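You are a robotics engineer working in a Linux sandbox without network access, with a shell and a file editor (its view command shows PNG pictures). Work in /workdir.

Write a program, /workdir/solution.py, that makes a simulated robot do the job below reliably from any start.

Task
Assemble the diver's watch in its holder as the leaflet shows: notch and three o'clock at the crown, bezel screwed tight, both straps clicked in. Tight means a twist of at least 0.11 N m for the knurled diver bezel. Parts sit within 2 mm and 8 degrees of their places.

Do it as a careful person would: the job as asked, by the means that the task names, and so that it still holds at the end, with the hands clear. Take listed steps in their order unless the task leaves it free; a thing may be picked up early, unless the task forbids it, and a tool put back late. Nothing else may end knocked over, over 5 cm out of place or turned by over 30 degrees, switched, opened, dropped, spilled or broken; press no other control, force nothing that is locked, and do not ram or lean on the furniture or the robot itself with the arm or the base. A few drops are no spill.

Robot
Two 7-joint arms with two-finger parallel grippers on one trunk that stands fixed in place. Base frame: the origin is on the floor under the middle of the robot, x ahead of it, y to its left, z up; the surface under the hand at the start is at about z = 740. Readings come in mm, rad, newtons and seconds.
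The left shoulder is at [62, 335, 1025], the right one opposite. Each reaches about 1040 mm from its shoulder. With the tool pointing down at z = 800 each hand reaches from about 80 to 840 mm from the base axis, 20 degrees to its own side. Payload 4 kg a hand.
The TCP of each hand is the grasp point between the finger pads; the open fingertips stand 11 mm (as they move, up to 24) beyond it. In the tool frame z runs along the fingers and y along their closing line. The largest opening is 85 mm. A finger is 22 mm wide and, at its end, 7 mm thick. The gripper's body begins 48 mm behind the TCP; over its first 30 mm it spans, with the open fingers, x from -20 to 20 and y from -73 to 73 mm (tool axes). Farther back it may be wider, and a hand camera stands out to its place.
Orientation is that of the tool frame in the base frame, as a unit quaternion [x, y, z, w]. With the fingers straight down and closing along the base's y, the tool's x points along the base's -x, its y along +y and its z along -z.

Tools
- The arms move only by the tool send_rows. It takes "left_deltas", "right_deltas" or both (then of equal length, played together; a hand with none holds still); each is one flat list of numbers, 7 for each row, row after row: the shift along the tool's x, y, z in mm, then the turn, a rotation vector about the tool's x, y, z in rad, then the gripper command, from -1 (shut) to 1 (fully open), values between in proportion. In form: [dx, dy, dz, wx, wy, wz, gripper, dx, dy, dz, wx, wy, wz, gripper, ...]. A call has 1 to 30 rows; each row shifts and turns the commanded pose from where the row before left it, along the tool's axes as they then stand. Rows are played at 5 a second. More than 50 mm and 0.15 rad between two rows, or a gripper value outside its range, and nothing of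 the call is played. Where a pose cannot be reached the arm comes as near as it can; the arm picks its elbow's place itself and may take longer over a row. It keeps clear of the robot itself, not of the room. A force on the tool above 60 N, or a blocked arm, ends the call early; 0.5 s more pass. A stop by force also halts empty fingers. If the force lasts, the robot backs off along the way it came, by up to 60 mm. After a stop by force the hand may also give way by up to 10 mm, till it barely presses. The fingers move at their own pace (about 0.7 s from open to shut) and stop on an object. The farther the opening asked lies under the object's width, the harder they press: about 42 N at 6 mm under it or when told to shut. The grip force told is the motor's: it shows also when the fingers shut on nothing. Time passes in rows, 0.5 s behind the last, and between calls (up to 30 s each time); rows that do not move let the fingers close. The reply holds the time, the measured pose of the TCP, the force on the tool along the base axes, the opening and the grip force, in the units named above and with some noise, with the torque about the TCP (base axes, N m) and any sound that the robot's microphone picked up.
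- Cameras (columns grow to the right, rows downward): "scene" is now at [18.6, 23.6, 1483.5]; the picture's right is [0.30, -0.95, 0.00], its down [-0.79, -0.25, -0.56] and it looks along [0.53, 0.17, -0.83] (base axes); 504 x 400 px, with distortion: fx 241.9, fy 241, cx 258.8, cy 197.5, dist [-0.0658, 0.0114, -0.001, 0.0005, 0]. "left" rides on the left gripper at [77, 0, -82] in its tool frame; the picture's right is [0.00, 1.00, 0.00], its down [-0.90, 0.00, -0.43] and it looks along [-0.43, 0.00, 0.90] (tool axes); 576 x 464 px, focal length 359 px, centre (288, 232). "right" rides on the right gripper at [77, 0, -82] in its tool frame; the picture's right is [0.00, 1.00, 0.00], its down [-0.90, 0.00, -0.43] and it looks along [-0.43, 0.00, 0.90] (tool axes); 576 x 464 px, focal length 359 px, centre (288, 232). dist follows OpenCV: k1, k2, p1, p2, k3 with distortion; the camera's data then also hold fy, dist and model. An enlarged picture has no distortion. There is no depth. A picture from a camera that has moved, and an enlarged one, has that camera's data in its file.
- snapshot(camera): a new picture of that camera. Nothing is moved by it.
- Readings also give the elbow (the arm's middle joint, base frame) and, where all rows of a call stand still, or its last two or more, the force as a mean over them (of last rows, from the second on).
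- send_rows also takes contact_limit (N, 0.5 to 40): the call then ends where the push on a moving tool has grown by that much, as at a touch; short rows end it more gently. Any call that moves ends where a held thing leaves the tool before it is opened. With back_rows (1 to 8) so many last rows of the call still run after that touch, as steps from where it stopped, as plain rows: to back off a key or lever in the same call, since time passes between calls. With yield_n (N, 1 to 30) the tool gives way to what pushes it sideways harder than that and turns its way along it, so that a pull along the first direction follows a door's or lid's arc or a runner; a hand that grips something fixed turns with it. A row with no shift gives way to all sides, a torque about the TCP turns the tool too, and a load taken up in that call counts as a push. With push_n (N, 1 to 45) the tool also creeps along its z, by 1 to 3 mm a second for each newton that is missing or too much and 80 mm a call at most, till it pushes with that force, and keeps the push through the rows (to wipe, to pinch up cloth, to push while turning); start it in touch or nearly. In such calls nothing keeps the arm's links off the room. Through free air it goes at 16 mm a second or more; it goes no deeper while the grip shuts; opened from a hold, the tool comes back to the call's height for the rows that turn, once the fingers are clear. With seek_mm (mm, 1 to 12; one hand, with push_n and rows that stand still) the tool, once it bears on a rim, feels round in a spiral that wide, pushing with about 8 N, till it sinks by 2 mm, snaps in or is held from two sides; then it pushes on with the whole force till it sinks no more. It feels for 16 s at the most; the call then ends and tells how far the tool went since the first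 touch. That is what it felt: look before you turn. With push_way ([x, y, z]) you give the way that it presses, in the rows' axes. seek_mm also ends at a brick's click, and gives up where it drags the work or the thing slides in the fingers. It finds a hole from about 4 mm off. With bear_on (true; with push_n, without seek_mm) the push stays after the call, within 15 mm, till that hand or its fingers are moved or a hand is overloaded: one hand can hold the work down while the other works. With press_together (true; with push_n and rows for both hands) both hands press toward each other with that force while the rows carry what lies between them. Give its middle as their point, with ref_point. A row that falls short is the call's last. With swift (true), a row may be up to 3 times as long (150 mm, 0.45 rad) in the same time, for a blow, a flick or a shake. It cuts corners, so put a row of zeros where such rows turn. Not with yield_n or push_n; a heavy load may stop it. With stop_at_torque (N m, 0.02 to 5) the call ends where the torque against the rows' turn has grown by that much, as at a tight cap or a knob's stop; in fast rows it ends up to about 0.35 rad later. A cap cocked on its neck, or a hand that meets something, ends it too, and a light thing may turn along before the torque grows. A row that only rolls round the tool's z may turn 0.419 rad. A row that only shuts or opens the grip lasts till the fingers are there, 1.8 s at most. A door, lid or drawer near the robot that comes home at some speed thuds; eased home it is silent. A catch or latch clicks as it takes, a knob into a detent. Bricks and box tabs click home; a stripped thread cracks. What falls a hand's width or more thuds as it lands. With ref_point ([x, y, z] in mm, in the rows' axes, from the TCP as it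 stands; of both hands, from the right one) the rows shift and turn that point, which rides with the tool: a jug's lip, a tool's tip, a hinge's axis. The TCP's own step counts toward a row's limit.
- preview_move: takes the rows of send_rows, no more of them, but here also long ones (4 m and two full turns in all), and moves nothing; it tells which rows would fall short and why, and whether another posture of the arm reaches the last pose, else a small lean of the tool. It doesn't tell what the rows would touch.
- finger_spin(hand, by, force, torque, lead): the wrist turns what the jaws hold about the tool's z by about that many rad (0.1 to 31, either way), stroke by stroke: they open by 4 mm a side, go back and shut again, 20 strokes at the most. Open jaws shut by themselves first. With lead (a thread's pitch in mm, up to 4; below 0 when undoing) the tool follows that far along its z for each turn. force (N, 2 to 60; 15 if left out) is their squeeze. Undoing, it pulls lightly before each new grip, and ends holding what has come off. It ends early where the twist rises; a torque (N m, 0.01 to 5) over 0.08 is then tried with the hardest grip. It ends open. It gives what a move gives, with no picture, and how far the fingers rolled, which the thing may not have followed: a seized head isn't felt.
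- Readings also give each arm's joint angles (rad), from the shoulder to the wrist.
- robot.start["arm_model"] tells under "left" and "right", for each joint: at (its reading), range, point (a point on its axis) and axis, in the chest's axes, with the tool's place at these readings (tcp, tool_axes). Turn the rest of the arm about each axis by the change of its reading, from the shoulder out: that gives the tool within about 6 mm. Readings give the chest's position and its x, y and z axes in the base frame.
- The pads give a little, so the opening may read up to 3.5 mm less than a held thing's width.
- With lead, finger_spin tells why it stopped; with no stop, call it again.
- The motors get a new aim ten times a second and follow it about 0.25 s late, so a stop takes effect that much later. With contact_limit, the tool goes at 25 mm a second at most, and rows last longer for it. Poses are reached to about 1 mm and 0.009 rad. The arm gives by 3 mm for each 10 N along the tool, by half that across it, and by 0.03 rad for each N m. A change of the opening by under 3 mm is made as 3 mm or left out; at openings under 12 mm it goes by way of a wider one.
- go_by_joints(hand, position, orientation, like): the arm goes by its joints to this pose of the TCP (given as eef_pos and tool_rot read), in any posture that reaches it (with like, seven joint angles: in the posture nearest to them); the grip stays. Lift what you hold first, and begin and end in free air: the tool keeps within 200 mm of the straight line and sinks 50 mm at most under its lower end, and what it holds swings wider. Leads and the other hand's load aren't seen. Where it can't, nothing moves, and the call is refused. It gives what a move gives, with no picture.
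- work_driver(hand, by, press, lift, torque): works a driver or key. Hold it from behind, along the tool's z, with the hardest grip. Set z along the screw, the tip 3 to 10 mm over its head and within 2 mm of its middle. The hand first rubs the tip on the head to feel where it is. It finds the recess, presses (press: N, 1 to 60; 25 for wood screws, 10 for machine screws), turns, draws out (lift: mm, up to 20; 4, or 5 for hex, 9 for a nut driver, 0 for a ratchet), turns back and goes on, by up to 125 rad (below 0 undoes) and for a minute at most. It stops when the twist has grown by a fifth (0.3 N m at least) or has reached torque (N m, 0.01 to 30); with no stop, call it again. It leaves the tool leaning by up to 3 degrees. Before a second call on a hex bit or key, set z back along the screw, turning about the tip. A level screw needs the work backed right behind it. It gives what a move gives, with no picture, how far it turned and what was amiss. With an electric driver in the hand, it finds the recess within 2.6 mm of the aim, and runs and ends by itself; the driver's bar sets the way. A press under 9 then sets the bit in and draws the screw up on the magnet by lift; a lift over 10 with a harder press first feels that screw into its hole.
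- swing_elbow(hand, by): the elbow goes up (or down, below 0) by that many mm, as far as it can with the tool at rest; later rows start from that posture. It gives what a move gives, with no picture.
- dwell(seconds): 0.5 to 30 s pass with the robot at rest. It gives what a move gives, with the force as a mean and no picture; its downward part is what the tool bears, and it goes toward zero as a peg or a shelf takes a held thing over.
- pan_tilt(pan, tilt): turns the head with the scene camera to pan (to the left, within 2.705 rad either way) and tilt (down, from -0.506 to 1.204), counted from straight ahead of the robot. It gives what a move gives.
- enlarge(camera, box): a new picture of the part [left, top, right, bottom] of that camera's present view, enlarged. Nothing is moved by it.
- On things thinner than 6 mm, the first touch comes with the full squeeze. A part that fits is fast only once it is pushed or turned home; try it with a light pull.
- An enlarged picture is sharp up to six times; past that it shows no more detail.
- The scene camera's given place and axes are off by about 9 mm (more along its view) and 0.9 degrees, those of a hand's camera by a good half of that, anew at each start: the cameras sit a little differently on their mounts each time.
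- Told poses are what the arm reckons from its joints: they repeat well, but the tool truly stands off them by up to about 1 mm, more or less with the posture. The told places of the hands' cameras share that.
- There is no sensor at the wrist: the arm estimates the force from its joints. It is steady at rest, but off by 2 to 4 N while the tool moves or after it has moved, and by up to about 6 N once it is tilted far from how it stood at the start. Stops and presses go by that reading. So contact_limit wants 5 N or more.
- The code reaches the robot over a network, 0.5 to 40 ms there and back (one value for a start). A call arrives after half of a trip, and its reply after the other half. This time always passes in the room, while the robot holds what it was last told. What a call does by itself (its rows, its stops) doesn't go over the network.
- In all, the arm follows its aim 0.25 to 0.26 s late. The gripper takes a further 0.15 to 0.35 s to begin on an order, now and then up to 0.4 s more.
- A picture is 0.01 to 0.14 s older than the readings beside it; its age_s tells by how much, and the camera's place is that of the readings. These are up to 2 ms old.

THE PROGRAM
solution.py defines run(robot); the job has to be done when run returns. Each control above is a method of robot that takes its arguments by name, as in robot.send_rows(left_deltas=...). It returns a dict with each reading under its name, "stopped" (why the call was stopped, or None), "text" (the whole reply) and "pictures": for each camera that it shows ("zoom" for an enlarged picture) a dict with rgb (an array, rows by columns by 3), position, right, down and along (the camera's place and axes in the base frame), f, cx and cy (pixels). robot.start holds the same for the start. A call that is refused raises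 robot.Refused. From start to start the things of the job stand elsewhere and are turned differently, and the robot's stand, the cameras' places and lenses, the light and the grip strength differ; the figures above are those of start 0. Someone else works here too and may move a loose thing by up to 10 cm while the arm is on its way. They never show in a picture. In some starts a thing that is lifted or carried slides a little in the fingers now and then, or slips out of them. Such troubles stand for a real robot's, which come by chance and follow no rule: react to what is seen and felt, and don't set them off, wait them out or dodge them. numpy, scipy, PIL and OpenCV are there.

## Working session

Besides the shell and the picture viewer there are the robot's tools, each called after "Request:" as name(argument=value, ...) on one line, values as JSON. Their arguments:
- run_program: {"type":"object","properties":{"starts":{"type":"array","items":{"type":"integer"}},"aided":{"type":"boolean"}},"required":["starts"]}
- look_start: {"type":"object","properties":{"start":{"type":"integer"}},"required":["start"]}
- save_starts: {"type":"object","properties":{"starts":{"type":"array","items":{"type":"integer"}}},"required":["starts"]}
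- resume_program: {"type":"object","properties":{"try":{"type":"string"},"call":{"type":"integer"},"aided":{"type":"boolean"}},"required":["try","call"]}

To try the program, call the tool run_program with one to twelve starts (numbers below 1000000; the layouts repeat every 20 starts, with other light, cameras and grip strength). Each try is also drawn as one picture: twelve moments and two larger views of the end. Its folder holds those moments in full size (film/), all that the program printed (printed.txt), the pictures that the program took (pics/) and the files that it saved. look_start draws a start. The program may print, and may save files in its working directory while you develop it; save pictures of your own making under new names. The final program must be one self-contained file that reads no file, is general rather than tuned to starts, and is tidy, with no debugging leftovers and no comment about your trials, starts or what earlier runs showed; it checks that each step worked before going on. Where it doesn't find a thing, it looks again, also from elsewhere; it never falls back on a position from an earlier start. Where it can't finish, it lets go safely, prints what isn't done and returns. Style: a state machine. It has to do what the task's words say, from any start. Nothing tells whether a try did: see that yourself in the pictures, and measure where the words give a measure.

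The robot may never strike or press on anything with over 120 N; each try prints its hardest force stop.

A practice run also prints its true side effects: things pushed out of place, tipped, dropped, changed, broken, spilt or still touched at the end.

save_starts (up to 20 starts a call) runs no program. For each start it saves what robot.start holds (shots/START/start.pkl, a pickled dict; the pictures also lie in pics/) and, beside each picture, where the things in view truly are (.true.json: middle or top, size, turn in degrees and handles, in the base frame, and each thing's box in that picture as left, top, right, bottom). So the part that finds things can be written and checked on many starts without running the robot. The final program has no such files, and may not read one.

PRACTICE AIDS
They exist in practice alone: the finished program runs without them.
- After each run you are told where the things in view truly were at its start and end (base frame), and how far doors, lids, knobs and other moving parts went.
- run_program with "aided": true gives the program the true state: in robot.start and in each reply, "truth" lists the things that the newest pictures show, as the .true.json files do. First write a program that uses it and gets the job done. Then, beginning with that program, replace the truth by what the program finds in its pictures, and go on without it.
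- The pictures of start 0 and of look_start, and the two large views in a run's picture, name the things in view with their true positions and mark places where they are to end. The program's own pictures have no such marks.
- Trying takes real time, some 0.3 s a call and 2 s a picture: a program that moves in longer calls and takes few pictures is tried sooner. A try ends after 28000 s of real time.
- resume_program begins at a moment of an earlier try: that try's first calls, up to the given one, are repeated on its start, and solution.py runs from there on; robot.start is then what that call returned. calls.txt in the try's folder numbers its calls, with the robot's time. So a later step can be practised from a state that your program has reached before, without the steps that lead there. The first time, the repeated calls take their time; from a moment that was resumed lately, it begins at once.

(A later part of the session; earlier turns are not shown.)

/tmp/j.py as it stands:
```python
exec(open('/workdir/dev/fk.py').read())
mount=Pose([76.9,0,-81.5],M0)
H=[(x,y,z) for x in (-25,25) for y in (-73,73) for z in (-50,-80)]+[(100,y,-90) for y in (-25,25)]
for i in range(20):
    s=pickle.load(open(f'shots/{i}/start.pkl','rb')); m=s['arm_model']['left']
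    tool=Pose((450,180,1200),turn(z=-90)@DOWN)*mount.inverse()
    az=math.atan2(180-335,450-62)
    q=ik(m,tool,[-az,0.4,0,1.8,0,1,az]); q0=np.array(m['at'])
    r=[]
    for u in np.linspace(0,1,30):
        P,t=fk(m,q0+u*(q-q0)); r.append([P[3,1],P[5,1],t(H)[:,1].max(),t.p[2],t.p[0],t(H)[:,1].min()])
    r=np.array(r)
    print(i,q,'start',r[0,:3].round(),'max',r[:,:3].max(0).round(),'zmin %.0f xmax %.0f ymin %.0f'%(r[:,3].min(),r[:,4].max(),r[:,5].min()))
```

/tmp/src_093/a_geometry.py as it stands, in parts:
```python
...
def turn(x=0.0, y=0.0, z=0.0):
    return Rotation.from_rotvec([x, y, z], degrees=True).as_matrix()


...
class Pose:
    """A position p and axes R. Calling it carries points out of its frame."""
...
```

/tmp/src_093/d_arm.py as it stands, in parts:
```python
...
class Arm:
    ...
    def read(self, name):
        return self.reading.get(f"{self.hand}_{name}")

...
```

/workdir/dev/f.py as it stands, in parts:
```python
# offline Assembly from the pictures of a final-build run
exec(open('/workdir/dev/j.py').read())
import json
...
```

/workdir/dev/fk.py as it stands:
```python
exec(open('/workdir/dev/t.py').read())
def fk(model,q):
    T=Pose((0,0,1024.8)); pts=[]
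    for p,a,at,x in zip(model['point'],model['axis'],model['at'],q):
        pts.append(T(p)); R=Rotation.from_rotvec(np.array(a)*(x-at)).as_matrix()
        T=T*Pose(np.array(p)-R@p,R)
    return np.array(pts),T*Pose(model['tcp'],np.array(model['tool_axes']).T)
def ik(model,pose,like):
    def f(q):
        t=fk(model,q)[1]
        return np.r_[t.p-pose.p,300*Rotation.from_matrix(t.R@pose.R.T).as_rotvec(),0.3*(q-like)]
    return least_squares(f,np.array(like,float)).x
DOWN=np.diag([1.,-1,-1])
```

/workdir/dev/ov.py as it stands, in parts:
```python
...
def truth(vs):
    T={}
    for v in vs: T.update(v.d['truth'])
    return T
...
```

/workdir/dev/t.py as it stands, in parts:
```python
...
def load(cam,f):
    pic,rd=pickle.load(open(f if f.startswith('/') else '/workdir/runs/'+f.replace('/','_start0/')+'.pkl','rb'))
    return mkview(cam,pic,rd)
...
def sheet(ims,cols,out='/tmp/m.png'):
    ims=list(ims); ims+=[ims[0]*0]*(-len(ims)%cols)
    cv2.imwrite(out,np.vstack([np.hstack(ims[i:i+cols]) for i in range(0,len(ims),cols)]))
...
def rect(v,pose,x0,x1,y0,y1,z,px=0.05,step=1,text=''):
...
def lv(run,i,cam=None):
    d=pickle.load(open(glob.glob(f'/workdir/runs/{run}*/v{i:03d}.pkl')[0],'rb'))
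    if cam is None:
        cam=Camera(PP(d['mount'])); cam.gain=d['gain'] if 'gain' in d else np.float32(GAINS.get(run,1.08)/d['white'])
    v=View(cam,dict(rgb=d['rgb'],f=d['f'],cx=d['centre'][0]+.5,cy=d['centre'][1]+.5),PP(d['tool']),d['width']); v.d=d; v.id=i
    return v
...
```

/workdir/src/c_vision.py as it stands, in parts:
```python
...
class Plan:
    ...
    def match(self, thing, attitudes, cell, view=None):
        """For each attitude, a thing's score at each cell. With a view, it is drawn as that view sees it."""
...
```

Request:
run_program(starts=[172,173,174,175,176,177,178,179], aided=true)

```text
start 172: the program ran to its end; ended at 1248 s after 764 calls; force stops 0; side effects: none; picture: runs/094_start172/film.png
truly, at the start (base frame, mm): steel diver case middle [548.0, 285.0, 765.0], turned -85.0 degrees; notched casing ring middle [504.0, 355.0, 761.0], turned -85.0 degrees; blue dial movement middle [456.0, 277.0, 763.0], turned -85.0 degrees; stemmed diver crown middle [548.0, -8.0, 763.0], turned -114.0 degrees; orange dial ring middle [394.0, 345.0, 760.0], turned -85.0 degrees; thick diver crystal middle [366.0, 268.0, 761.0], turned -85.0 degrees; knurled diver bezel middle [517.0, -79.0, 763.0], turned -114.0 degrees; short diver strap middle [420.0, 42.0, 762.0], turned -114.0 degrees; long diver strap middle [388.0, -23.0, 761.0], turned -114.0 degrees; strap parts board middle [444.0, -8.0, 752.0], turned -114.0 degrees; clock battery middle [307.0, -227.0, 761.0], turned -90.0 degrees; case parts board middle [457.0, 313.0, 750.0], turned -85.0 degrees; rubber shaft washer middle [307.0, -305.0, 760.0], turned -90.0 degrees; washer board middle [307.0, -315.0, 750.0], turned -90.0 degrees; blue dial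 pan middle [470.0, -330.0, 760.0], turned -90.0 degrees; leaflet middle [745.0, 197.0, 873.0], turned -92.0 degrees
truly, at the end (base frame, mm): steel diver case middle [420.0, 156.0, 770.0], turned -90.0 degrees; notched casing ring middle [420.0, 156.0, 768.0], turned -90.0 degrees; blue dial movement middle [420.0, 156.0, 769.0], turned -91.0 degrees; stemmed diver crown middle [420.0, 136.0, 768.0], turned -90.0 degrees; orange dial ring middle [421.0, 156.0, 773.0], turned -90.0 degrees; thick diver crystal middle [420.0, 156.0, 775.0], turned -93.0 degrees; knurled diver bezel middle [420.0, 156.0, 775.0], turned -77.0 degrees; short diver strap middle [489.0, 157.0, 769.0], turned -89.0 degrees; long diver strap middle [339.0, 157.0, 768.0], turned -91.0 degrees; case parts board middle [457.0, 313.0, 750.0], turned -85.0 degrees; strap parts board middle [444.0, -8.0, 752.0], turned -114.0 degrees; knurled shaft nut middle [307.0, -415.0, 762.0], turned -90.0 degrees; brass shaft washer middle [307.0, -360.0, 760.0], turned -90.0 degrees; rubber shaft washer middle [307.0, -305.0, 760.0], turned -90.0 degrees; blue dial pan middle [470.0, -330.0, 760.0], turned -90.0 degrees; washer board middle [307.0, -315.0, 750.0], turned -90.0 degrees
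LAY_ON, bezel: dropped on purpose
CHECK, bezel: it is not at its seat
LAY_ON, short strap: dropped on purpose
CHECK, short strap: it is not at its seat
LAY_ON, long strap: dropped on purpose
CHECK, long strap: it is not at its seat
The watch is assembled.

start 173: the program ran to its end; ended at 2278 s after 1289 calls; force stops 0; side effects: none; picture: runs/094_start173/film.png
truly, at the start (base frame, mm): steel diver case middle [615.0, 305.0, 765.0], turned -105.0 degrees; notched casing ring middle [598.0, 387.0, 761.0], turned -105.0 degrees; blue dial movement middle [525.0, 330.0, 763.0], turned -105.0 degrees; stemmed diver crown middle [609.0, 28.0, 763.0], turned -110.0 degrees; orange dial ring middle [492.0, 416.0, 760.0], turned -105.0 degrees; thick diver crystal middle [439.0, 354.0, 761.0], turned -105.0 degrees; knurled diver bezel middle [582.0, -45.0, 763.0], turned -110.0 degrees; short diver strap middle [477.0, 69.0, 762.0], turned -110.0 degrees; long diver strap middle [451.0, 2.0, 761.0], turned -110.0 degrees; clock battery middle [407.0, -177.0, 761.0], turned -90.0 degrees; strap parts board middle [505.0, 21.0, 752.0], turned -110.0 degrees; rubber shaft washer middle [407.0, -255.0, 760.0], turned -90.0 degrees; washer board middle [407.0, -265.0, 750.0], turned -90.0 degrees; case parts board middle [540.0, 363.0, 750.0], turned -105.0 degrees; brass shaft washer middle [407.0, -310.0, 760.0], turned -90.0 degrees; blue dial pan middle [570.0, -280.0, 760.0], turned -90.0 degrees
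truly, at the end (base frame, mm): steel diver case middle [520.0, 206.0, 770.0], turned -90.0 degrees; notched casing ring middle [520.0, 206.0, 768.0], turned -91.0 degrees; blue dial movement middle [520.0, 206.0, 769.0], turned -90.0 degrees; stemmed diver crown middle [520.0, 186.0, 768.0], turned -90.0 degrees; orange dial ring middle [520.0, 206.0, 773.0], turned -92.0 degrees; thick diver crystal middle [520.0, 206.0, 775.0], turned -92.0 degrees; knurled diver bezel middle [520.0, 206.0, 775.0], turned -146.0 degrees; short diver strap middle [589.0, 206.0, 769.0], turned -90.0 degrees; long diver strap middle [439.0, 206.0, 768.0], turned -90.0 degrees; case parts board middle [540.0, 363.0, 750.0], turned -105.0 degrees; strap parts board middle [503.0, 4.0, 752.0], turned -104.0 degrees; knurled shaft nut middle [407.0, -365.0, 762.0], turned -90.0 degrees; blue dial pan middle [570.0, -280.0, 760.0], turned -90.0 degrees; wooden clock case middle [579.0, -465.0, 751.0], turned -90.0 degrees; brass shaft washer middle [407.0, -310.0, 760.0], turned -90.0 degrees; dial rest middle [570.0, -280.0, 746.0], turned -90.0 degrees
LAY_ON, bezel: dropped on purpose
CHECK, bezel: it is not at its seat
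LAY_ON, bezel: it catches on the case
LAY_ON, short strap: dropped on purpose
CHECK, short strap: it is not at its seat
PICK, short strap: the fingers did not get hold of it
CLICK, short strap: stopped in row 3 (left hand): the arm was blocked (hand on something outside); the commanded pose is now the measured one
CLICK, short strap: stopped in row 3 (left hand): the arm was blocked (hand on something outside); the commanded pose is now the measured one
CHECK, short strap: it lies askew
LAY_ON, long strap: dropped on purpose
CHECK, long strap: it is not at its seat
PICK, long strap: the fingers did not get hold of it
PICK, long strap: something is in the way of the hand
PICK, long strap: stopped in row 8 (left hand): the force on the tool changed by as much as was asked; the commanded pose now lies on the row's line, as far along as the tool got
SET_ASIDE, long strap: stopped in row 2 (left hand): the held thing left the tool; the commanded pose is now the measured one
CHECK, long strap: it is not at its seat
The watch is assembled.

start 174: the program ran to its end; ended at 2131 s after 1108 calls; force stops 0; side effects: none; picture: runs/094_start174/film.png
truly, at the start (base frame, mm): steel diver case middle [514.0, 252.0, 765.0], turned -87.0 degrees; notched casing ring middle [471.0, 324.0, 761.0], turned -87.0 degrees; blue dial movement middle [421.0, 247.0, 763.0], turned -87.0 degrees; stemmed diver crown middle [590.0, -23.0, 763.0], turned -116.0 degrees; orange dial ring middle [362.0, 317.0, 760.0], turned -87.0 degrees; thick diver crystal middle [331.0, 242.0, 761.0], turned -87.0 degrees; knurled diver bezel middle [555.0, -93.0, 763.0], turned -116.0 degrees; short diver strap middle [464.0, 33.0, 762.0], turned -116.0 degrees;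 long diver strap middle [430.0, -31.0, 761.0], turned -116.0 degrees; case parts board middle [424.0, 283.0, 750.0], turned -87.0 degrees; strap parts board middle [486.0, -18.0, 752.0], turned -116.0 degrees; clock battery middle [357.0, -227.0, 761.0], turned -90.0 degrees; rubber shaft washer middle [357.0, -305.0, 760.0], turned -90.0 degrees; leaflet middle [780.0, 164.0, 873.0], turned -91.0 degrees; washer board middle [357.0, -315.0, 750.0], turned -90.0 degrees
truly, at the end (base frame, mm): steel diver case middle [471.0, 155.0, 770.0], turned -90.0 degrees; notched casing ring middle [472.0, 155.0, 768.0], turned -92.0 degrees; blue dial movement middle [471.0, 155.0, 769.0], turned -91.0 degrees; orange dial ring middle [471.0, 156.0, 773.0], turned -91.0 degrees; knurled diver bezel middle [471.0, 155.0, 775.0], turned -93.0 degrees; short diver strap middle [540.0, 155.0, 769.0], turned -90.0 degrees; long diver strap middle [428.0, -2.0, 751.0], turned -103.0 degrees; strap parts board middle [482.0, -37.0, 752.0], turned -111.0 degrees; knurled shaft nut middle [357.0, -415.0, 762.0], turned -90.0 degrees; brass shaft washer middle [357.0, -360.0, 760.0], turned -90.0 degrees; clock battery middle [357.0, -227.0, 761.0], turned -90.0 degrees; rubber shaft washer middle [357.0, -305.0, 760.0], turned -90.0 degrees; washer board middle [357.0, -315.0, 750.0], turned -90.0 degrees; blue dial pan middle [520.0, -330.0, 760.0], turned -90.0 degrees; dial rest middle [520.0, -330.0, 746.0], turned -90.0 degrees; case parts board middle [424.0, 283.0, 750.0], turned -87.0 degrees
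LAY_ON, bezel: dropped on purpose
CHECK, bezel: it is not at its seat
PICK, short strap: the fingers did not get hold of it
LAY_ON, short strap: stopped in row 4 (left hand): the held thing left the tool; the commanded pose is now the measured one
CHECK, short strap: it is not at its seat
LAY_ON, short strap: dropped on purpose
CHECK, short strap: it is not at its seat
LAY_ON, short strap: it catches on the case
LAY_ON, long strap: dropped on purpose
CHECK, long strap: it is not at its seat
PICK, long strap: stopped in row 8 (left hand): the force on the tool changed by as much as was asked; the commanded pose now lies on the row's line, as far along as the tool got
PICK, long strap: stopped in row 8 (left hand): the force on the tool changed by as much as was asked; the commanded pose now lies on the row's line, as far along as the tool got
SET_ASIDE, long strap: stopped in row 5 (left hand): the held thing left the tool; the commanded pose is now the measured one
CHECK, long strap: it is not at its seat
SET_ASIDE, long strap: it does not come to lie flat
PICK, long strap: something is in the way of the hand
SET_ASIDE, long strap: it does not come to lie flat
PICK, long strap: stopped in row 8 (left hand): the force on the tool changed by as much as was asked; the commanded pose now lies on the row's line, as far along as the tool got
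SET_ASIDE, long strap: it does not come to lie flat
PICK, long strap: stopped in row 8 (left hand): the force on the tool changed by as much as was asked; the commanded pose now lies on the row's line, as far along as the tool got
SET_ASIDE, long strap: it does not come to lie flat
Not done: long strap

start 175: the program ran to its end; ended at 1255 s after 799 calls; force stops 0; side effects: none; picture: runs/094_start175/film.png
truly, at the start (base frame, mm): steel diver case middle [620.0, 250.0, 765.0], turned -99.0 degrees; notched casing ring middle [593.0, 329.0, 761.0], turned -99.0 degrees; blue dial movement middle [528.0, 264.0, 763.0], turned -99.0 degrees; stemmed diver crown middle [648.0, 38.0, 763.0], turned -82.0 degrees; orange dial ring middle [485.0, 345.0, 760.0], turned -99.0 degrees; thick diver crystal middle [439.0, 277.0, 761.0], turned -99.0 degrees; knurled diver bezel middle [659.0, -39.0, 763.0], turned -82.0 degrees; short diver strap middle [512.0, 12.0, 762.0], turned -82.0 degrees; long diver strap middle [520.0, -59.0, 761.0], turned -82.0 degrees; case parts board middle [538.0, 299.0, 750.0], turned -99.0 degrees; clock battery middle [457.0, -227.0, 761.0], turned -90.0 degrees; strap parts board middle [560.0, -17.0, 752.0], turned -82.0 degrees; rubber shaft washer middle [457.0, -305.0, 760.0], turned -90.0 degrees; washer board middle [457.0, -315.0, 750.0], turned -90.0 degrees; brass shaft washer middle [457.0, -360.0, 760.0], turned -90.0 degrees; blue dial pan middle [620.0, -330.0, 760.0], turned -90.0 degrees
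truly, at the end (base frame, mm): steel diver case middle [570.0, 156.0, 770.0], turned -90.0 degrees; notched casing ring middle [570.0, 156.0, 768.0], turned -90.0 degrees; blue dial movement middle [570.0, 156.0, 769.0], turned -91.0 degrees; stemmed diver crown middle [570.0, 136.0, 768.0], turned -90.0 degrees; orange dial ring middle [570.0, 156.0, 773.0], turned -91.0 degrees; thick diver crystal middle [570.0, 156.0, 775.0], turned -91.0 degrees; knurled diver bezel middle [570.0, 156.0, 775.0], turned -125.0 degrees; short diver strap middle [639.0, 157.0, 769.0], turned -89.0 degrees; long diver strap middle [489.0, 156.0, 768.0], turned -90.0 degrees; case parts board middle [538.0, 299.0, 750.0], turned -99.0 degrees; strap parts board middle [560.0, -17.0, 752.0], turned -82.0 degrees; knurled shaft nut middle [457.0, -415.0, 762.0], turned -90.0 degrees; brass shaft washer middle [457.0, -360.0, 760.0], turned -90.0 degrees; rubber shaft washer middle [457.0, -305.0, 760.0], turned -90.0 degrees; washer board middle [457.0, -315.0, 750.0], turned -90.0 degrees; leaflet middle [865.0, 121.0, 873.0], turned -83.0 degrees
LAY_ON, bezel: dropped on purpose
CHECK, bezel: it is not at its seat
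LAY_ON, short strap: dropped on purpose
CHECK, short strap: it is not at its seat
LAY_ON, long strap: dropped on purpose
CHECK, long strap: it is not at its seat
The watch is assembled.

start 176: the program ran to its end; ended at 2013 s after 1239 calls; force stops 0; side effects: none; picture: runs/094_start176/film.png
truly, at the start (base frame, mm): steel diver case middle [575.0, 335.0, 765.0], turned -97.0 degrees; notched casing ring middle [547.0, 413.0, 761.0], turned -97.0 degrees; blue dial movement middle [483.0, 347.0, 763.0], turned -97.0 degrees; stemmed diver crown middle [624.0, 172.0, 763.0], turned -75.0 degrees; orange dial ring middle [438.0, 427.0, 760.0], turned -97.0 degrees; thick diver crystal middle [394.0, 358.0, 761.0], turned -97.0 degrees; knurled diver bezel middle [644.0, 97.0, 763.0], turned -75.0 degrees; short diver strap middle [492.0, 131.0, 762.0], turned -75.0 degrees; long diver strap middle [509.0, 61.0, 761.0], turned -75.0 degrees; clock battery middle [407.0, -127.0, 761.0], turned -90.0 degrees; strap parts board middle [543.0, 107.0, 752.0], turned -75.0 degrees; case parts board middle [492.0, 382.0, 750.0], turned -97.0 degrees; rubber shaft washer middle [407.0, -205.0, 760.0], turned -90.0 degrees; washer board middle [407.0, -215.0, 750.0], turned -90.0 degrees; brass shaft washer middle [407.0, -260.0, 760.0], turned -90.0 degrees; blue dial pan middle [570.0, -230.0, 760.0], turned -90.0 degrees
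truly, at the end (base frame, mm): steel diver case middle [519.0, 255.0, 770.0], turned -89.0 degrees; notched casing ring middle [519.0, 255.0, 768.0], turned -91.0 degrees; blue dial movement middle [519.0, 255.0, 769.0], turned -92.0 degrees; stemmed diver crown middle [519.0, 235.0, 768.0], turned -90.0 degrees; orange dial ring middle [519.0, 255.0, 773.0], turned -91.0 degrees; thick diver crystal middle [519.0, 255.0, 775.0], turned -92.0 degrees; knurled diver bezel middle [519.0, 255.0, 775.0], turned -154.0 degrees; short diver strap middle [589.0, 260.0, 769.0], turned 96.0 degrees; long diver strap middle [502.0, 47.0, 761.0], turned -81.0 degrees; case parts board middle [492.0, 382.0, 750.0], turned -97.0 degrees; strap parts board middle [541.0, 90.0, 752.0], turned -81.0 degrees; knurled shaft nut middle [407.0, -315.0, 762.0], turned -90.0 degrees; brass shaft washer middle [407.0, -260.0, 760.0], turned -90.0 degrees; leaflet middle [827.0, 330.0, 873.0], turned -90.0 degrees; rubber shaft washer middle [407.0, -205.0, 760.0], turned -90.0 degrees; washer board middle [407.0, -215.0, 750.0], turned -90.0 degrees
SET_DOWN, case: stopped in row 4 (left hand): the held thing left the tool; the commanded pose is now the measured one
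CHECK, case: the case is not seated in the holder
LAY_ON, bezel: dropped on purpose
CHECK, bezel: it is not at its seat
LAY_ON, short strap: dropped on purpose
CHECK, short strap: it is not at its seat
LAY_ON, short strap: stopped in row 3 (left hand): the held thing left the tool; the commanded pose is now the measured one
CHECK, short strap: it is not at its seat
CLICK, short strap: it does not click in
LAY_ON, short strap: it catches on the case
CHECK, short strap: it lies askew
CLICK, short strap: stopped in row 3 (left hand): the arm was blocked (hand on something outside); the commanded pose is now the measured one
CLICK, short strap: stopped in row 3 (left hand): the arm was blocked (hand on something outside); the commanded pose is now the measured one
CLICK, short strap: stopped in row 3 (left hand): the arm was blocked (hand on something outside); the commanded pose is now the measured one
CLICK, short strap: stopped in row 3 (left hand): the arm was blocked (hand on something outside); the commanded pose is now the measured one
CLICK, short strap: stopped in row 3 (left hand): the arm was blocked (hand on something outside); the commanded pose is now the measured one
CLICK, short strap: stopped in row 3 (left hand): the arm was blocked (hand on something outside); the commanded pose is now the measured one
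Not done: short strap, long strap

start 177: the program ran to its end; ended at 1704 s after 1048 calls; force stops 0; side effects: none; picture: runs/094_start177/film.png
truly, at the start (base frame, mm): steel diver case middle [598.0, 296.0, 765.0], turned -77.0 degrees; notched casing ring middle [544.0, 359.0, 761.0], turned -77.0 degrees; blue dial movement middle [508.0, 274.0, 763.0], turned -77.0 degrees; stemmed diver crown middle [566.0, 72.0, 763.0], turned -79.0 degrees; orange dial ring middle [437.0, 334.0, 760.0], turned -77.0 degrees; thick diver crystal middle [420.0, 253.0, 761.0], turned -77.0 degrees; knurled diver bezel middle [582.0, -4.0, 763.0], turned -79.0 degrees; short diver strap middle [433.0, 40.0, 762.0], turned -79.0 degrees; long diver strap middle [444.0, -32.0, 761.0], turned -79.0 degrees; strap parts board middle [481.0, 13.0, 752.0], turned -79.0 degrees; clock battery middle [407.0, -227.0, 761.0], turned -90.0 degrees; case parts board middle [505.0, 310.0, 750.0], turned -77.0 degrees; rubber shaft washer middle [407.0, -305.0, 760.0], turned -90.0 degrees; washer board middle [407.0, -315.0, 750.0], turned -90.0 degrees
truly, at the end (base frame, mm): steel diver case middle [520.0, 156.0, 770.0], turned -90.0 degrees; notched casing ring middle [520.0, 156.0, 768.0], turned -90.0 degrees; blue dial movement middle [520.0, 156.0, 769.0], turned -92.0 degrees; stemmed diver crown middle [520.0, 136.0, 768.0], turned -90.0 degrees; orange dial ring middle [520.0, 155.0, 773.0], turned -92.0 degrees; thick diver crystal middle [520.0, 156.0, 775.0], turned -100.0 degrees; knurled diver bezel middle [520.0, 156.0, 775.0], turned -105.0 degrees; short diver strap middle [589.0, 156.0, 769.0], turned -90.0 degrees; long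 diver strap middle [439.0, 156.0, 768.0], turned -90.0 degrees; case parts board middle [505.0, 310.0, 750.0], turned -77.0 degrees; strap parts board middle [486.0, -13.0, 752.0], turned -79.0 degrees; knurled shaft nut middle [407.0, -415.0, 762.0], turned -90.0 degrees; brass shaft washer middle [407.0, -360.0, 760.0], turned -90.0 degrees; rubber shaft washer middle [407.0, -305.0, 760.0], turned -90.0 degrees; washer board middle [407.0, -315.0, 750.0], turned -90.0 degrees; clock battery middle [407.0, -227.0, 761.0], turned -90.0 degrees
SET_DOWN, case: stopped in row 7 (left hand): the held thing left the tool; the commanded pose is now the measured one
CHECK, case: the case is not seated in the holder
LAY_ON, bezel: dropped on purpose
CHECK, bezel: it is not at its seat
LAY_ON, short strap: dropped on purpose
CHECK, short strap: it is not at its seat
LAY_ON, long strap: dropped on purpose
CHECK, long strap: it is not at its seat
The watch is assembled.

start 178: the program ran to its end; ended at 2058 s after 1078 calls; force stops 0; side effects: none; picture: runs/094_start178/film.png
truly, at the start (base frame, mm): steel diver case middle [628.0, 296.0, 765.0], turned -103.0 degrees; notched casing ring middle [608.0, 377.0, 761.0], turned -103.0 degrees; blue dial movement middle [538.0, 317.0, 763.0], turned -103.0 degrees; stemmed diver crown middle [572.0, 63.0, 763.0], turned -107.0 degrees; orange dial ring middle [501.0, 402.0, 760.0], turned -103.0 degrees; thick diver crystal middle [450.0, 338.0, 761.0], turned -103.0 degrees; knurled diver bezel middle [549.0, -11.0, 763.0], turned -107.0 degrees; short diver strap middle [439.0, 98.0, 762.0], turned -107.0 degrees; long diver strap middle [415.0, 30.0, 761.0], turned -107.0 degrees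; strap parts board middle [469.0, 51.0, 752.0], turned -107.0 degrees; clock battery middle [407.0, -177.0, 761.0], turned -90.0 degrees; case parts board middle [551.0, 351.0, 750.0], turned -103.0 degrees; rubber shaft washer middle [407.0, -255.0, 760.0], turned -90.0 degrees; washer board middle [407.0, -265.0, 750.0], turned -90.0 degrees; brass shaft washer middle [407.0, -310.0, 760.0], turned -90.0 degrees
truly, at the end (base frame, mm): steel diver case middle [520.0, 206.0, 770.0], turned -90.0 degrees; notched casing ring middle [520.0, 206.0, 768.0], turned -91.0 degrees; blue dial movement middle [520.0, 206.0, 769.0], turned -87.0 degrees; stemmed diver crown middle [520.0, 187.0, 769.0], turned -90.0 degrees; orange dial ring middle [520.0, 206.0, 773.0], turned -91.0 degrees; thick diver crystal middle [520.0, 206.0, 775.0], turned -93.0 degrees; knurled diver bezel middle [520.0, 206.0, 775.0], turned -116.0 degrees; short diver strap middle [589.0, 206.0, 769.0], turned -91.0 degrees; long diver strap middle [438.0, 207.0, 768.0], turned -91.0 degrees; strap parts board middle [469.0, 52.0, 752.0], turned -107.0 degrees; case parts board middle [551.0, 351.0, 750.0], turned -103.0 degrees; knurled shaft nut middle [407.0, -365.0, 762.0], turned -90.0 degrees; brass shaft washer middle [407.0, -310.0, 760.0], turned -90.0 degrees; rubber shaft washer middle [407.0, -255.0, 760.0], turned -90.0 degrees; washer board middle [407.0, -265.0, 750.0], turned -90.0 degrees; clock battery middle [407.0, -177.0, 761.0], turned -90.0 degrees
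LAY_ON, bezel: dropped on purpose
CHECK, bezel: it is not at its seat
LAY_ON, short strap: stopped in row 2 (left hand): the held thing left the tool; the commanded pose is now the measured one
CHECK, short strap: it is not at its seat
LAY_ON, short strap: dropped on purpose
CHECK, short strap: it is not at its seat
LAY_ON, long strap: dropped on purpose
CHECK, long strap: it is not at its seat
PICK, long strap: stopped in row 6 (left hand): the force on the tool changed by as much as was asked; the commanded pose now lies on the row's line, as far along as the tool got
DRAG, long strap: there is no room for the fingers
DRAG, long strap: there is no room for the fingers
PICK, long strap: stopped in row 6 (left hand): the force on the tool changed by as much as was asked; the commanded pose now lies on the row's line, as far along as the tool got
DRAG, long strap: there is no room for the fingers
DRAG, long strap: there is no room for the fingers
PICK, long strap: stopped in row 6 (left hand): the force on the tool changed by as much as was asked; the commanded pose now lies on the row's line, as far along as the tool got
PICK, long strap: stopped in row 6 (left hand): the force on the tool changed by as much as was asked; the commanded pose now lies on the row's line, as far along as the tool got
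PICK, long strap: stopped in row 6 (left hand): the force on the tool changed by as much as was asked; the commanded pose now lies on the row's line, as far along as the tool got
DRAG, long strap: there is no room for the fingers
The watch is assembled.

start 179: the program ran to its end; ended at 2134 s after 1355 calls; force stops 0; side effects: none; picture: runs/094_start179/film.png
truly, at the start (base frame, mm): steel diver case middle [534.0, 286.0, 765.0], turned -96.0 degrees; notched casing ring middle [504.0, 364.0, 761.0], turned -96.0 degrees; blue dial movement middle [442.0, 296.0, 763.0], turned -96.0 degrees; stemmed diver crown middle [497.0, 107.0, 763.0], turned -69.0 degrees; orange dial ring middle [395.0, 375.0, 760.0], turned -96.0 degrees; thick diver crystal middle [352.0, 305.0, 761.0], turned -96.0 degrees; knurled diver bezel middle [525.0, 35.0, 763.0], turned -69.0 degrees; short diver strap middle [371.0, 52.0, 762.0], turned -69.0 degrees; long diver strap middle [395.0, -16.0, 761.0], turned -69.0 degrees; strap parts board middle [424.0, 34.0, 752.0], turned -69.0 degrees; case parts board middle [450.0, 331.0, 750.0], turned -96.0 degrees; clock battery middle [357.0, -177.0, 761.0], turned -90.0 degrees; rubber shaft washer middle [357.0, -255.0, 760.0], turned -90.0 degrees; washer board middle [357.0, -265.0, 750.0], turned -90.0 degrees; brass shaft washer middle [357.0, -310.0, 760.0], turned -90.0 degrees; blue dial pan middle [520.0, -280.0, 760.0], turned -90.0 degrees
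truly, at the end (base frame, mm): steel diver case middle [470.0, 206.0, 770.0], turned -90.0 degrees; notched casing ring middle [469.0, 206.0, 768.0], turned -90.0 degrees; blue dial movement middle [470.0, 206.0, 769.0], turned -90.0 degrees; stemmed diver crown middle [470.0, 186.0, 768.0], turned -89.0 degrees; orange dial ring middle [470.0, 206.0, 773.0], turned -90.0 degrees; thick diver crystal middle [470.0, 206.0, 775.0], turned -91.0 degrees; knurled diver bezel middle [470.0, 206.0, 775.0], turned -150.0 degrees; short diver strap middle [539.0, 205.0, 769.0], turned -91.0 degrees; long diver strap middle [388.0, 207.0, 768.0], turned -91.0 degrees; case parts board middle [451.0, 330.0, 750.0], turned -96.0 degrees; strap parts board middle [424.0, 34.0, 752.0], turned -69.0 degrees; knurled shaft nut middle [357.0, -365.0, 762.0], turned -90.0 degrees; brass shaft washer middle [357.0, -310.0, 760.0], turned -90.0 degrees; blue dial pan middle [520.0, -280.0, 760.0], turned -90.0 degrees; wooden clock case middle [529.0, -465.0, 751.0], turned -90.0 degrees; dial rest middle [520.0, -280.0, 746.0], turned -90.0 degrees
LAY_ON, bezel: dropped on purpose
CHECK, bezel: it is not at its seat
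LAY_ON, short strap: dropped on purpose
CHECK, short strap: it is not at its seat
CLICK, short strap: it does not click in
LAY_ON, short strap: it catches on the case
CHECK, short strap: it lies askew
LAY_ON, short strap: it catches on the case
CLICK, short strap: it does not click in
LAY_ON, long strap: dropped on purpose
CHECK, long strap: it is not at its seat
The watch is assembled.
```

```bash
cd /workdir; cat dev/story.sh; dev/story.sh runs/094_start176 "short diver" 70 | cut -c1-170
```

```text
#!/bin/bash
# story.sh RUN PARTWORD [n]: states, and the last true pose of the part before each
awk -v W="$2" '/DROP|FLIP/{p=1} $0 ~ "T .*" W {t=$0; sub(/.*T [a-z ]*/,"",t)} /T strap parts board|T case parts board/{b=$0; sub(/.*board /,"",b)} /grip of/{g=$0; sub(/ *grip of /,"",g); sub(/grounded.*/,"",g)} p&&/^(PICK|SHOVE|DRAG|SET_ASIDE|STIR|CLICK|TURN_OVER|CENTRE)/{print $1, "c" $(NF-6), "true", t; next} p&&/DROP|TROUBLE/{print substr($0,1,90)} p&&/grip of/{print "      ", g}' runs/$1/log.txt | head -${3:-30} | cut -c1-150awk: fatal: cannot open file `runs/runs/094_start176/log.txt' for reading: No such file or directory
```

```bash
cd /workdir; dev/story.sh 094_start176 "short diver" 70 | tail -52; echo; dev/story.sh 094_start174 "long diver" 120 | tail -56
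```

```text
  DROP at row 4 of 9
  TROUBLE Trouble('dropped on purpose')
  TROUBLE Trouble('it is not at its seat')
PICK c365 true [492.0, 131.0, 762.0] -75.0 0 [759.0, 764.0]
       part [580.39 178.18 748.91] yaw -75.7 tilt 0.0 side -61 tips [0.  0.  1.5] w 46.5 pitch 0  
PICK c494 true [492.0, 131.0, 762.0] -75.0 0 [759.0, 764.0]
       part [492.34 131.04 758.91] yaw -75.0 tilt 0.0 side 15 tips [-24.63  -6.59  -2.  ] w 23.4 pitch 0  
  DROP at row 4 of 7
  TROUBLE Trouble('dropped on purpose')
  TROUBLE Trouble('it is not at its seat')
PICK c536 true [565.0, 209.0, 742.0] 107.0 179 [739.0, 746.0]
       none, part [565.64 209.2  739.91] yaw -73.0 tilt 0.0
SHOVE c536 true [565.0, 209.0, 742.0] 107.0 179 [739.0, 746.0]
PICK c545 true [565.0, 209.0, 742.0] 107.0 179 [739.0, 746.0]
       part [565.73 209.35 739.91] yaw -73.0 tilt 0.0 side 17 tips [11.48  3.51  0.  ] w 21.9 pitch 0  
  TROUBLE Trouble('stopped in row 3 (left hand): the held thing left the tool; the command
  TROUBLE Trouble('it is not at its seat')
PICK c589 true [564.0, 209.0, 742.0] 108.0 179 [739.0, 746.0]
       part [565.08 208.88 739.91] yaw -72.1 tilt 0.0 side 18 tips [22.83  7.39  0.  ] w 20.6 pitch 0 aside 
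SET_ASIDE c599 true [564.0, 209.0, 743.0] 107.0 179 [739.0, 746.0]
PICK c615 true [567.0, 147.0, 751.0] 108.0 179 [748.0, 755.0]
       part [567.23 147.33 748.91] yaw -72.4 tilt 0.0 side 18 tips [-24.3   -7.72   0.  ] w 23.4 pitch 0  
CLICK c658 true [587.0, 255.0, 769.0] 90.0 179 [765.0, 772.0]
  TROUBLE Trouble('it does not click in')
PICK c692 true [587.0, 256.0, 769.0] 89.0 179 [765.0, 772.0]
       part [588.26 256.22 765.91] yaw -91.0 tilt 0.0 side -1 tips [-25.5    0.43  -2.  ] w 23.4 pitch 0  
  TROUBLE Trouble('it catches on the case')
SET_ASIDE c707 true [587.0, 256.0, 770.0] 91.0 179 [767.0, 774.0]
PICK c722 true [575.0, 147.0, 751.0] 90.0 179 [748.0, 755.0]
       part [575.74 147.15 748.91] yaw -90.6 tilt 0.0 side -1 tips [-25.5    0.26   0.  ] w 23.4 pitch 0  
  TROUBLE Trouble('it lies askew')
PICK c763 true [587.0, 255.0, 769.0] 90.0 179 [765.0, 772.0]
       part [587.38 255.09 769.23] yaw -89.9 tilt 1.7 side 0 tips [-25.58   0.01  -2.84] w 23.4 pitch 0  
CENTRE c793 true [587.0, 257.0, 769.0] 92.0 179 [765.0, 772.0]
CLICK c837 true [587.0, 256.0, 769.0] 90.0 179 [765.0, 772.0]
  TROUBLE Trouble('stopped in row 3 (left hand): the arm was blocked (hand on something ou
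CENTRE c933 true [588.0, 257.0, 769.0] 92.0 179 [765.0, 772.0]
CENTRE c988 true [588.0, 255.0, 769.0] 89.0 179 [765.0, 772.0]
CLICK c1003 true [588.0, 255.0, 769.0] 90.0 179 [765.0, 772.0]
  TROUBLE Trouble('stopped in row 3 (left hand): the arm was blocked (hand on something ou
CENTRE c1038 true [588.0, 257.0, 769.0] 91.0 179 [765.0, 772.0]
CENTRE c1056 true [588.0, 259.0, 769.0] 94.0 179 [765.0, 772.0]
CLICK c1071 true [588.0, 258.0, 769.0] 92.0 179 [765.0, 772.0]
  TROUBLE Trouble('stopped in row 3 (left hand): the arm was blocked (hand on something ou
CLICK c1109 true [588.0, 259.0, 769.0] 94.0 179 [765.0, 772.0]
  TROUBLE Trouble('stopped in row 3 (left hand): the arm was blocked (hand on something ou
CENTRE c1155 true [589.0, 260.0, 769.0] 95.0 179 [765.0, 772.0]
CLICK c1172 true [588.0, 259.0, 769.0] 93.0 179 [765.0, 772.0]
  TROUBLE Trouble('stopped in row 3 (left hand): the arm was blocked (hand on something ou
CLICK c1210 true [589.0, 260.0, 769.0] 94.0 179 [765.0, 772.0]
  TROUBLE Trouble('stopped in row 3 (left hand): the arm was blocked (hand on something ou

SHOVE c540 true [430.0, -31.0, 761.0] -116.0 0 [759.0, 763.0]
PICK c550 true [427.0, -51.0, 761.0] -111.0 0 [759.0, 763.0]
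       part [481.51  75.96 740.21] yaw -89.6 tilt 0.0 side 0 tips [12.    0.09  0.  ] w 21.9 pitch 0  
  TROUBLE Trouble('it catches on the case')
CENTRE c640 true [427.0, -51.0, 761.0] -111.0 0 [759.0, 763.0]
CENTRE c659 true [427.0, -51.0, 761.0] -111.0 0 [759.0, 763.0]
CENTRE c720 true [427.0, -51.0, 761.0] -111.0 0 [759.0, 763.0]
CENTRE c733 true [427.0, -51.0, 761.0] -111.0 0 [759.0, 763.0]
CLICK c751 true [427.0, -51.0, 761.0] -111.0 0 [759.0, 763.0]
PICK c802 true [427.0, -51.0, 761.0] -111.0 0 [759.0, 763.0]
       part [426.72 -51.26 759.21] yaw -111.4 tilt 0.0 side -21 tips [ 35.62 -13.94  -2.  ] w 23.4 pitch 0  
  DROP at row 4 of 9
  TROUBLE Trouble('dropped on purpose')
  TROUBLE Trouble('it is not at its seat')
PICK c846 true [414.0, 27.0, 759.0] -104.0 10 [748.0, 771.0]
       part [415.07  26.2  758.15] yaw -104.4 tilt 9.7 side -14 tips [36.11 -8.87  3.71] w 23.4 pitch 0 aside 
SET_ASIDE c854 true [414.0, 27.0, 759.0] -104.0 10 [748.0, 771.0]
PICK c870 true [427.0, -2.0, 751.0] -104.0 0 [749.0, 753.0]
       part [427.49  -2.1  749.21] yaw -104.3 tilt 0.0 side -14 tips [37.07 -9.43  0.  ] w 23.4 pitch 0  
  TROUBLE Trouble("stopped in row 8 (left hand): the force on the tool changed by as much 
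PICK c882 true [427.0, -2.0, 751.0] -104.0 0 [749.0, 753.0]
       part [427.46  -1.96 749.21] yaw -104.3 tilt 0.0 side -14 tips [ 49.42 -12.58   0.  ] w 23.9 pitch 0 aside 
SET_ASIDE c893 true [427.0, -2.0, 751.0] -103.0 1 [749.0, 754.0]
PICK c909 true [429.0, -3.0, 751.0] -103.0 0 [749.0, 753.0]
       part [428.95  -2.9  749.21] yaw -103.1 tilt 0.0 side -13 tips [37.25 -8.68  0.  ] w 23.4 pitch 0  
  TROUBLE Trouble("stopped in row 8 (left hand): the force on the tool changed by as much 
PICK c921 true [429.0, -3.0, 751.0] -103.0 0 [749.0, 753.0]
       part [428.68  -2.97 749.21] yaw -103.2 tilt 0.0 side -13 tips [ 49.66 -11.61   0.  ] w 23.9 pitch 0 aside 
SET_ASIDE c928 true [429.0, -3.0, 751.0] -103.0 0 [749.0, 753.0]
  TROUBLE Trouble('stopped in row 5 (left hand): the held thing left the tool; the command
  TROUBLE Trouble('it is not at its seat')
PICK c963 true [428.0, -2.0, 751.0] -103.0 0 [749.0, 753.0]
       part [428.08  -2.7  749.21] yaw -103.2 tilt 0.0 side -13 tips [ 58.41 -13.73   0.  ] w 24.0 pitch 0 aside 
SET_ASIDE c973 true [428.0, -2.0, 751.0] -103.0 0 [749.0, 753.0]
  TROUBLE Trouble('it does not come to lie flat')
PICK c993 true [428.0, -2.0, 751.0] -103.0 0 [749.0, 753.0]
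       part [428.26  -2.7  749.21] yaw -103.1 tilt 0.0 side -13 tips [37.25 -8.67  0.  ] w 23.4 pitch 0  
  TROUBLE Trouble('something is in the way of the hand')
PICK c1006 true [428.0, -2.0, 751.0] -103.0 0 [749.0, 753.0]
       part [428.18  -2.69 749.21] yaw -103.1 tilt 0.0 side -13 tips [ 49.67 -11.57   0.  ] w 23.9 pitch 0 aside 
SET_ASIDE c1014 true [428.0, -2.0, 751.0] -103.0 0 [749.0, 753.0]
  TROUBLE Trouble('it does not come to lie flat')
PICK c1034 true [428.0, -3.0, 751.0] -104.0 0 [749.0, 753.0]
       part [427.76  -2.79 749.21] yaw -103.5 tilt 0.0 side -13 tips [37.2 -8.9  0. ] w 23.4 pitch 0  
  TROUBLE Trouble("stopped in row 8 (left hand): the force on the tool changed by as much 
PICK c1046 true [428.0, -3.0, 751.0] -104.0 0 [749.0, 753.0]
       part [427.9   -2.91 749.21] yaw -103.4 tilt 0.0 side -13 tips [ 49.6  -11.85   0.  ] w 23.9 pitch 0 aside 
SET_ASIDE c1055 true [428.0, -3.0, 751.0] -104.0 0 [749.0, 753.0]
  TROUBLE Trouble('it does not come to lie flat')
PICK c1075 true [429.0, -3.0, 751.0] -104.0 0 [749.0, 753.0]
       part [428.9   -3.24 749.21] yaw -103.7 tilt 0.0 side -14 tips [37.17 -9.03  0.  ] w 23.4 pitch 0  
  TROUBLE Trouble("stopped in row 8 (left hand): the force on the tool changed by as much 
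PICK c1087 true [429.0, -3.0, 751.0] -104.0 0 [749.0, 753.0]
       part [428.77  -3.29 749.21] yaw -103.7 tilt 0.0 side -14 tips [ 49.56 -12.04   0.  ] w 23.9 pitch 0 aside 
SET_ASIDE c1094 true [429.0, -3.0, 751.0] -103.0 0 [749.0, 753.0]
  TROUBLE Trouble('it does not come to lie flat')
```

```bash
cd /workdir; cat > /tmp/c.py <<'EOF'
exec(open('/workdir/dev/j.py').read())
import re,os
rows=[]
for f in sorted(glob.glob('/workdir/runs/0[6-9]*/log.txt')):
    run=f.split('/')[3]; L=open(f).read().split('\n'); truth={}; last={}
    for l in L:
        m=re.match(r'\s+T (short|long) diver strap \[(.*?)\] (\S+) (\S+) \[(.*)\]',l)
        if m: truth[m[1]]=(eval(m[2]),float(m[3]),float(m[4]),eval(m[5]))
        m=re.match(r'\s+fit (short|long) strap (\[\d+, \d+\])',l)
        if m: last[m[1]]=eval(m[2])
        m=re.match(r'PICK (short|long) strap',l)
        if m: cur=m[1]
        m=re.match(r'\s+grip of (?:none, )?part \[(.*?)\] yaw (\S+) tilt (\S+)',l)
        if m and 'cur' in dir() and cur and cur in truth and cur in last:
            rows.append((run,cur,last[cur],[float(x) for x in m[1].split()],float(m[2]),float(m[3]),truth[cur])); cur=None
        if l.startswith('PICK') and 'strap' not in l: cur=None
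pickle.dump(rows,open('/tmp/straps.pkl','wb'))
for w in ('short','long'):
    r=[x for x in rows if x[1]==w]; up=[x for x in r if x[6][2]>150]
    print(w,len(r),'upside down',len(up),sorted({x[0] for x in up}))
EOF
python3 /tmp/c.py; cat > /tmp/d.py <<'EOF'
exec(open('/workdir/dev/j.py').read())
rows=pickle.load(open('/tmp/straps.pkl','rb'))
w=sys.argv[1]; seen=set(); ims=[]
for up in (1,0):
    n=0
    for run,cur,ids,p,yaw,tilt,t in rows[::-1]:
        if cur!=w or (t[2]>150)!=up or tilt>1 or (run,up) in seen or p[2]>756 or t[2] not in (0,178,179,180): continue
        seen.add((run,up)); pose=Pose(p,turn(z=yaw)); n+=1
        for i in ids: ims.append(rect(lv(run,i),pose,-18,18,*((-50,50) if w=='short' else (-60,60)),3.4,px=0.2 if w=='short' else .24,step=100,text='')); cv2.putText(ims[-1],'UP'*up+run[-3:],(3,15),0,.5,(0,255,255))
        if n==4: break
sheet(ims,8)
EOF
python3 /tmp/d.py short
```

```text
short 185 upside down 69 ['068_start151', '072_start155', '072_start157', '073_start141', '073_start153', '076_start141', '076_start146', '076_start148', '094_start173', '094_start176', '094_start179']
long 159 upside down 31 ['068_start143', '072_start155', '073_start153', '076_start141']
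```

View /tmp/m.png

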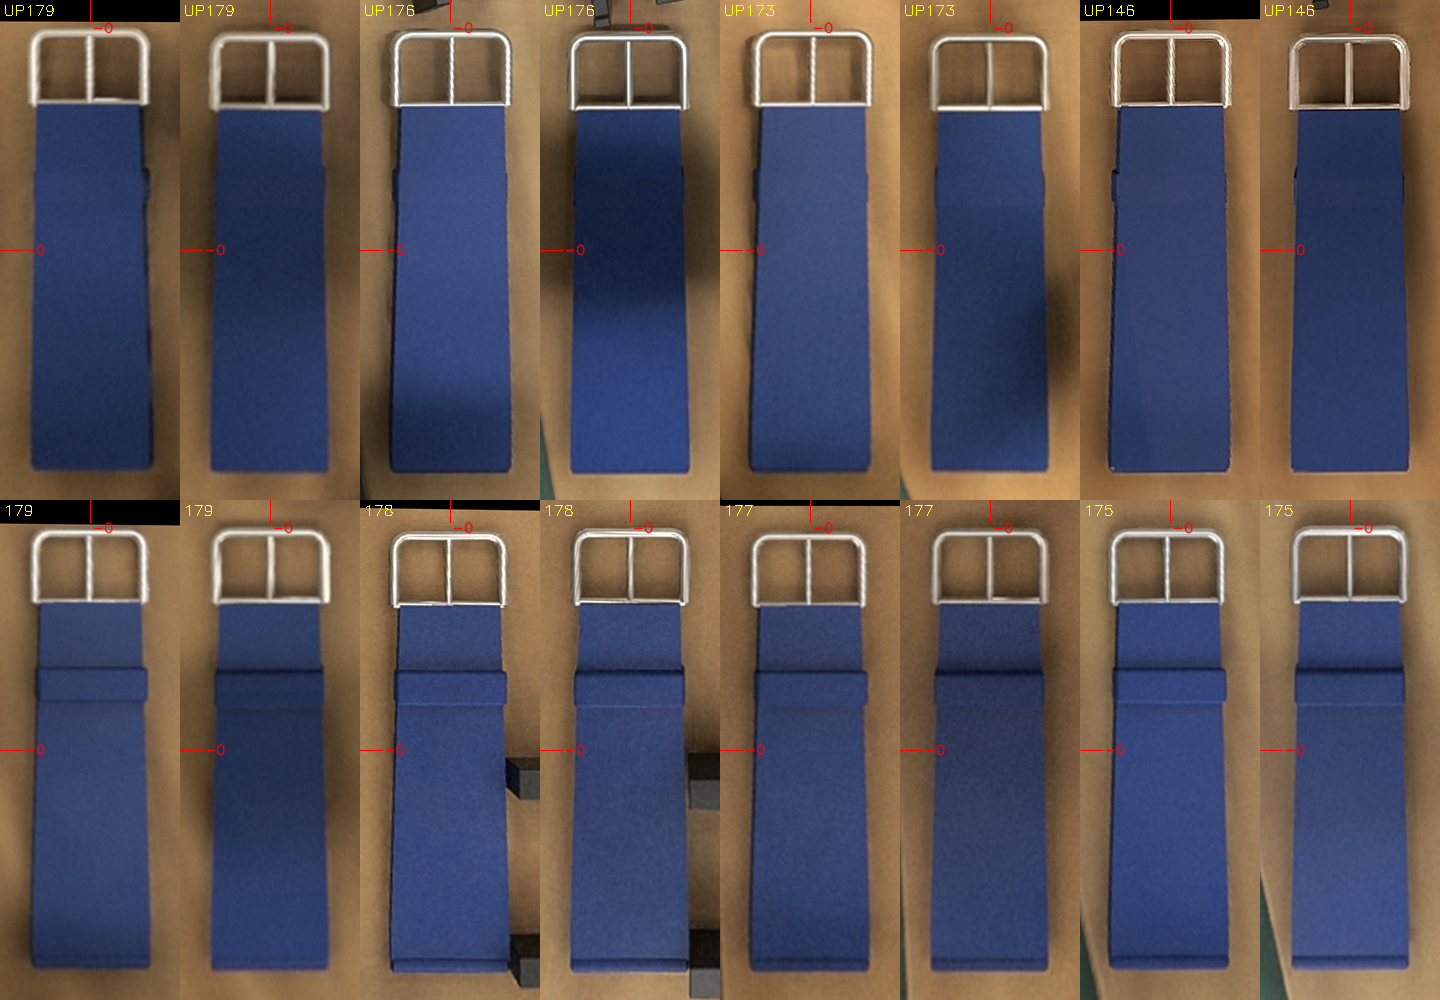

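```bash
cd /workdir; python3 /tmp/d.py long
```

```text
(no output)
```

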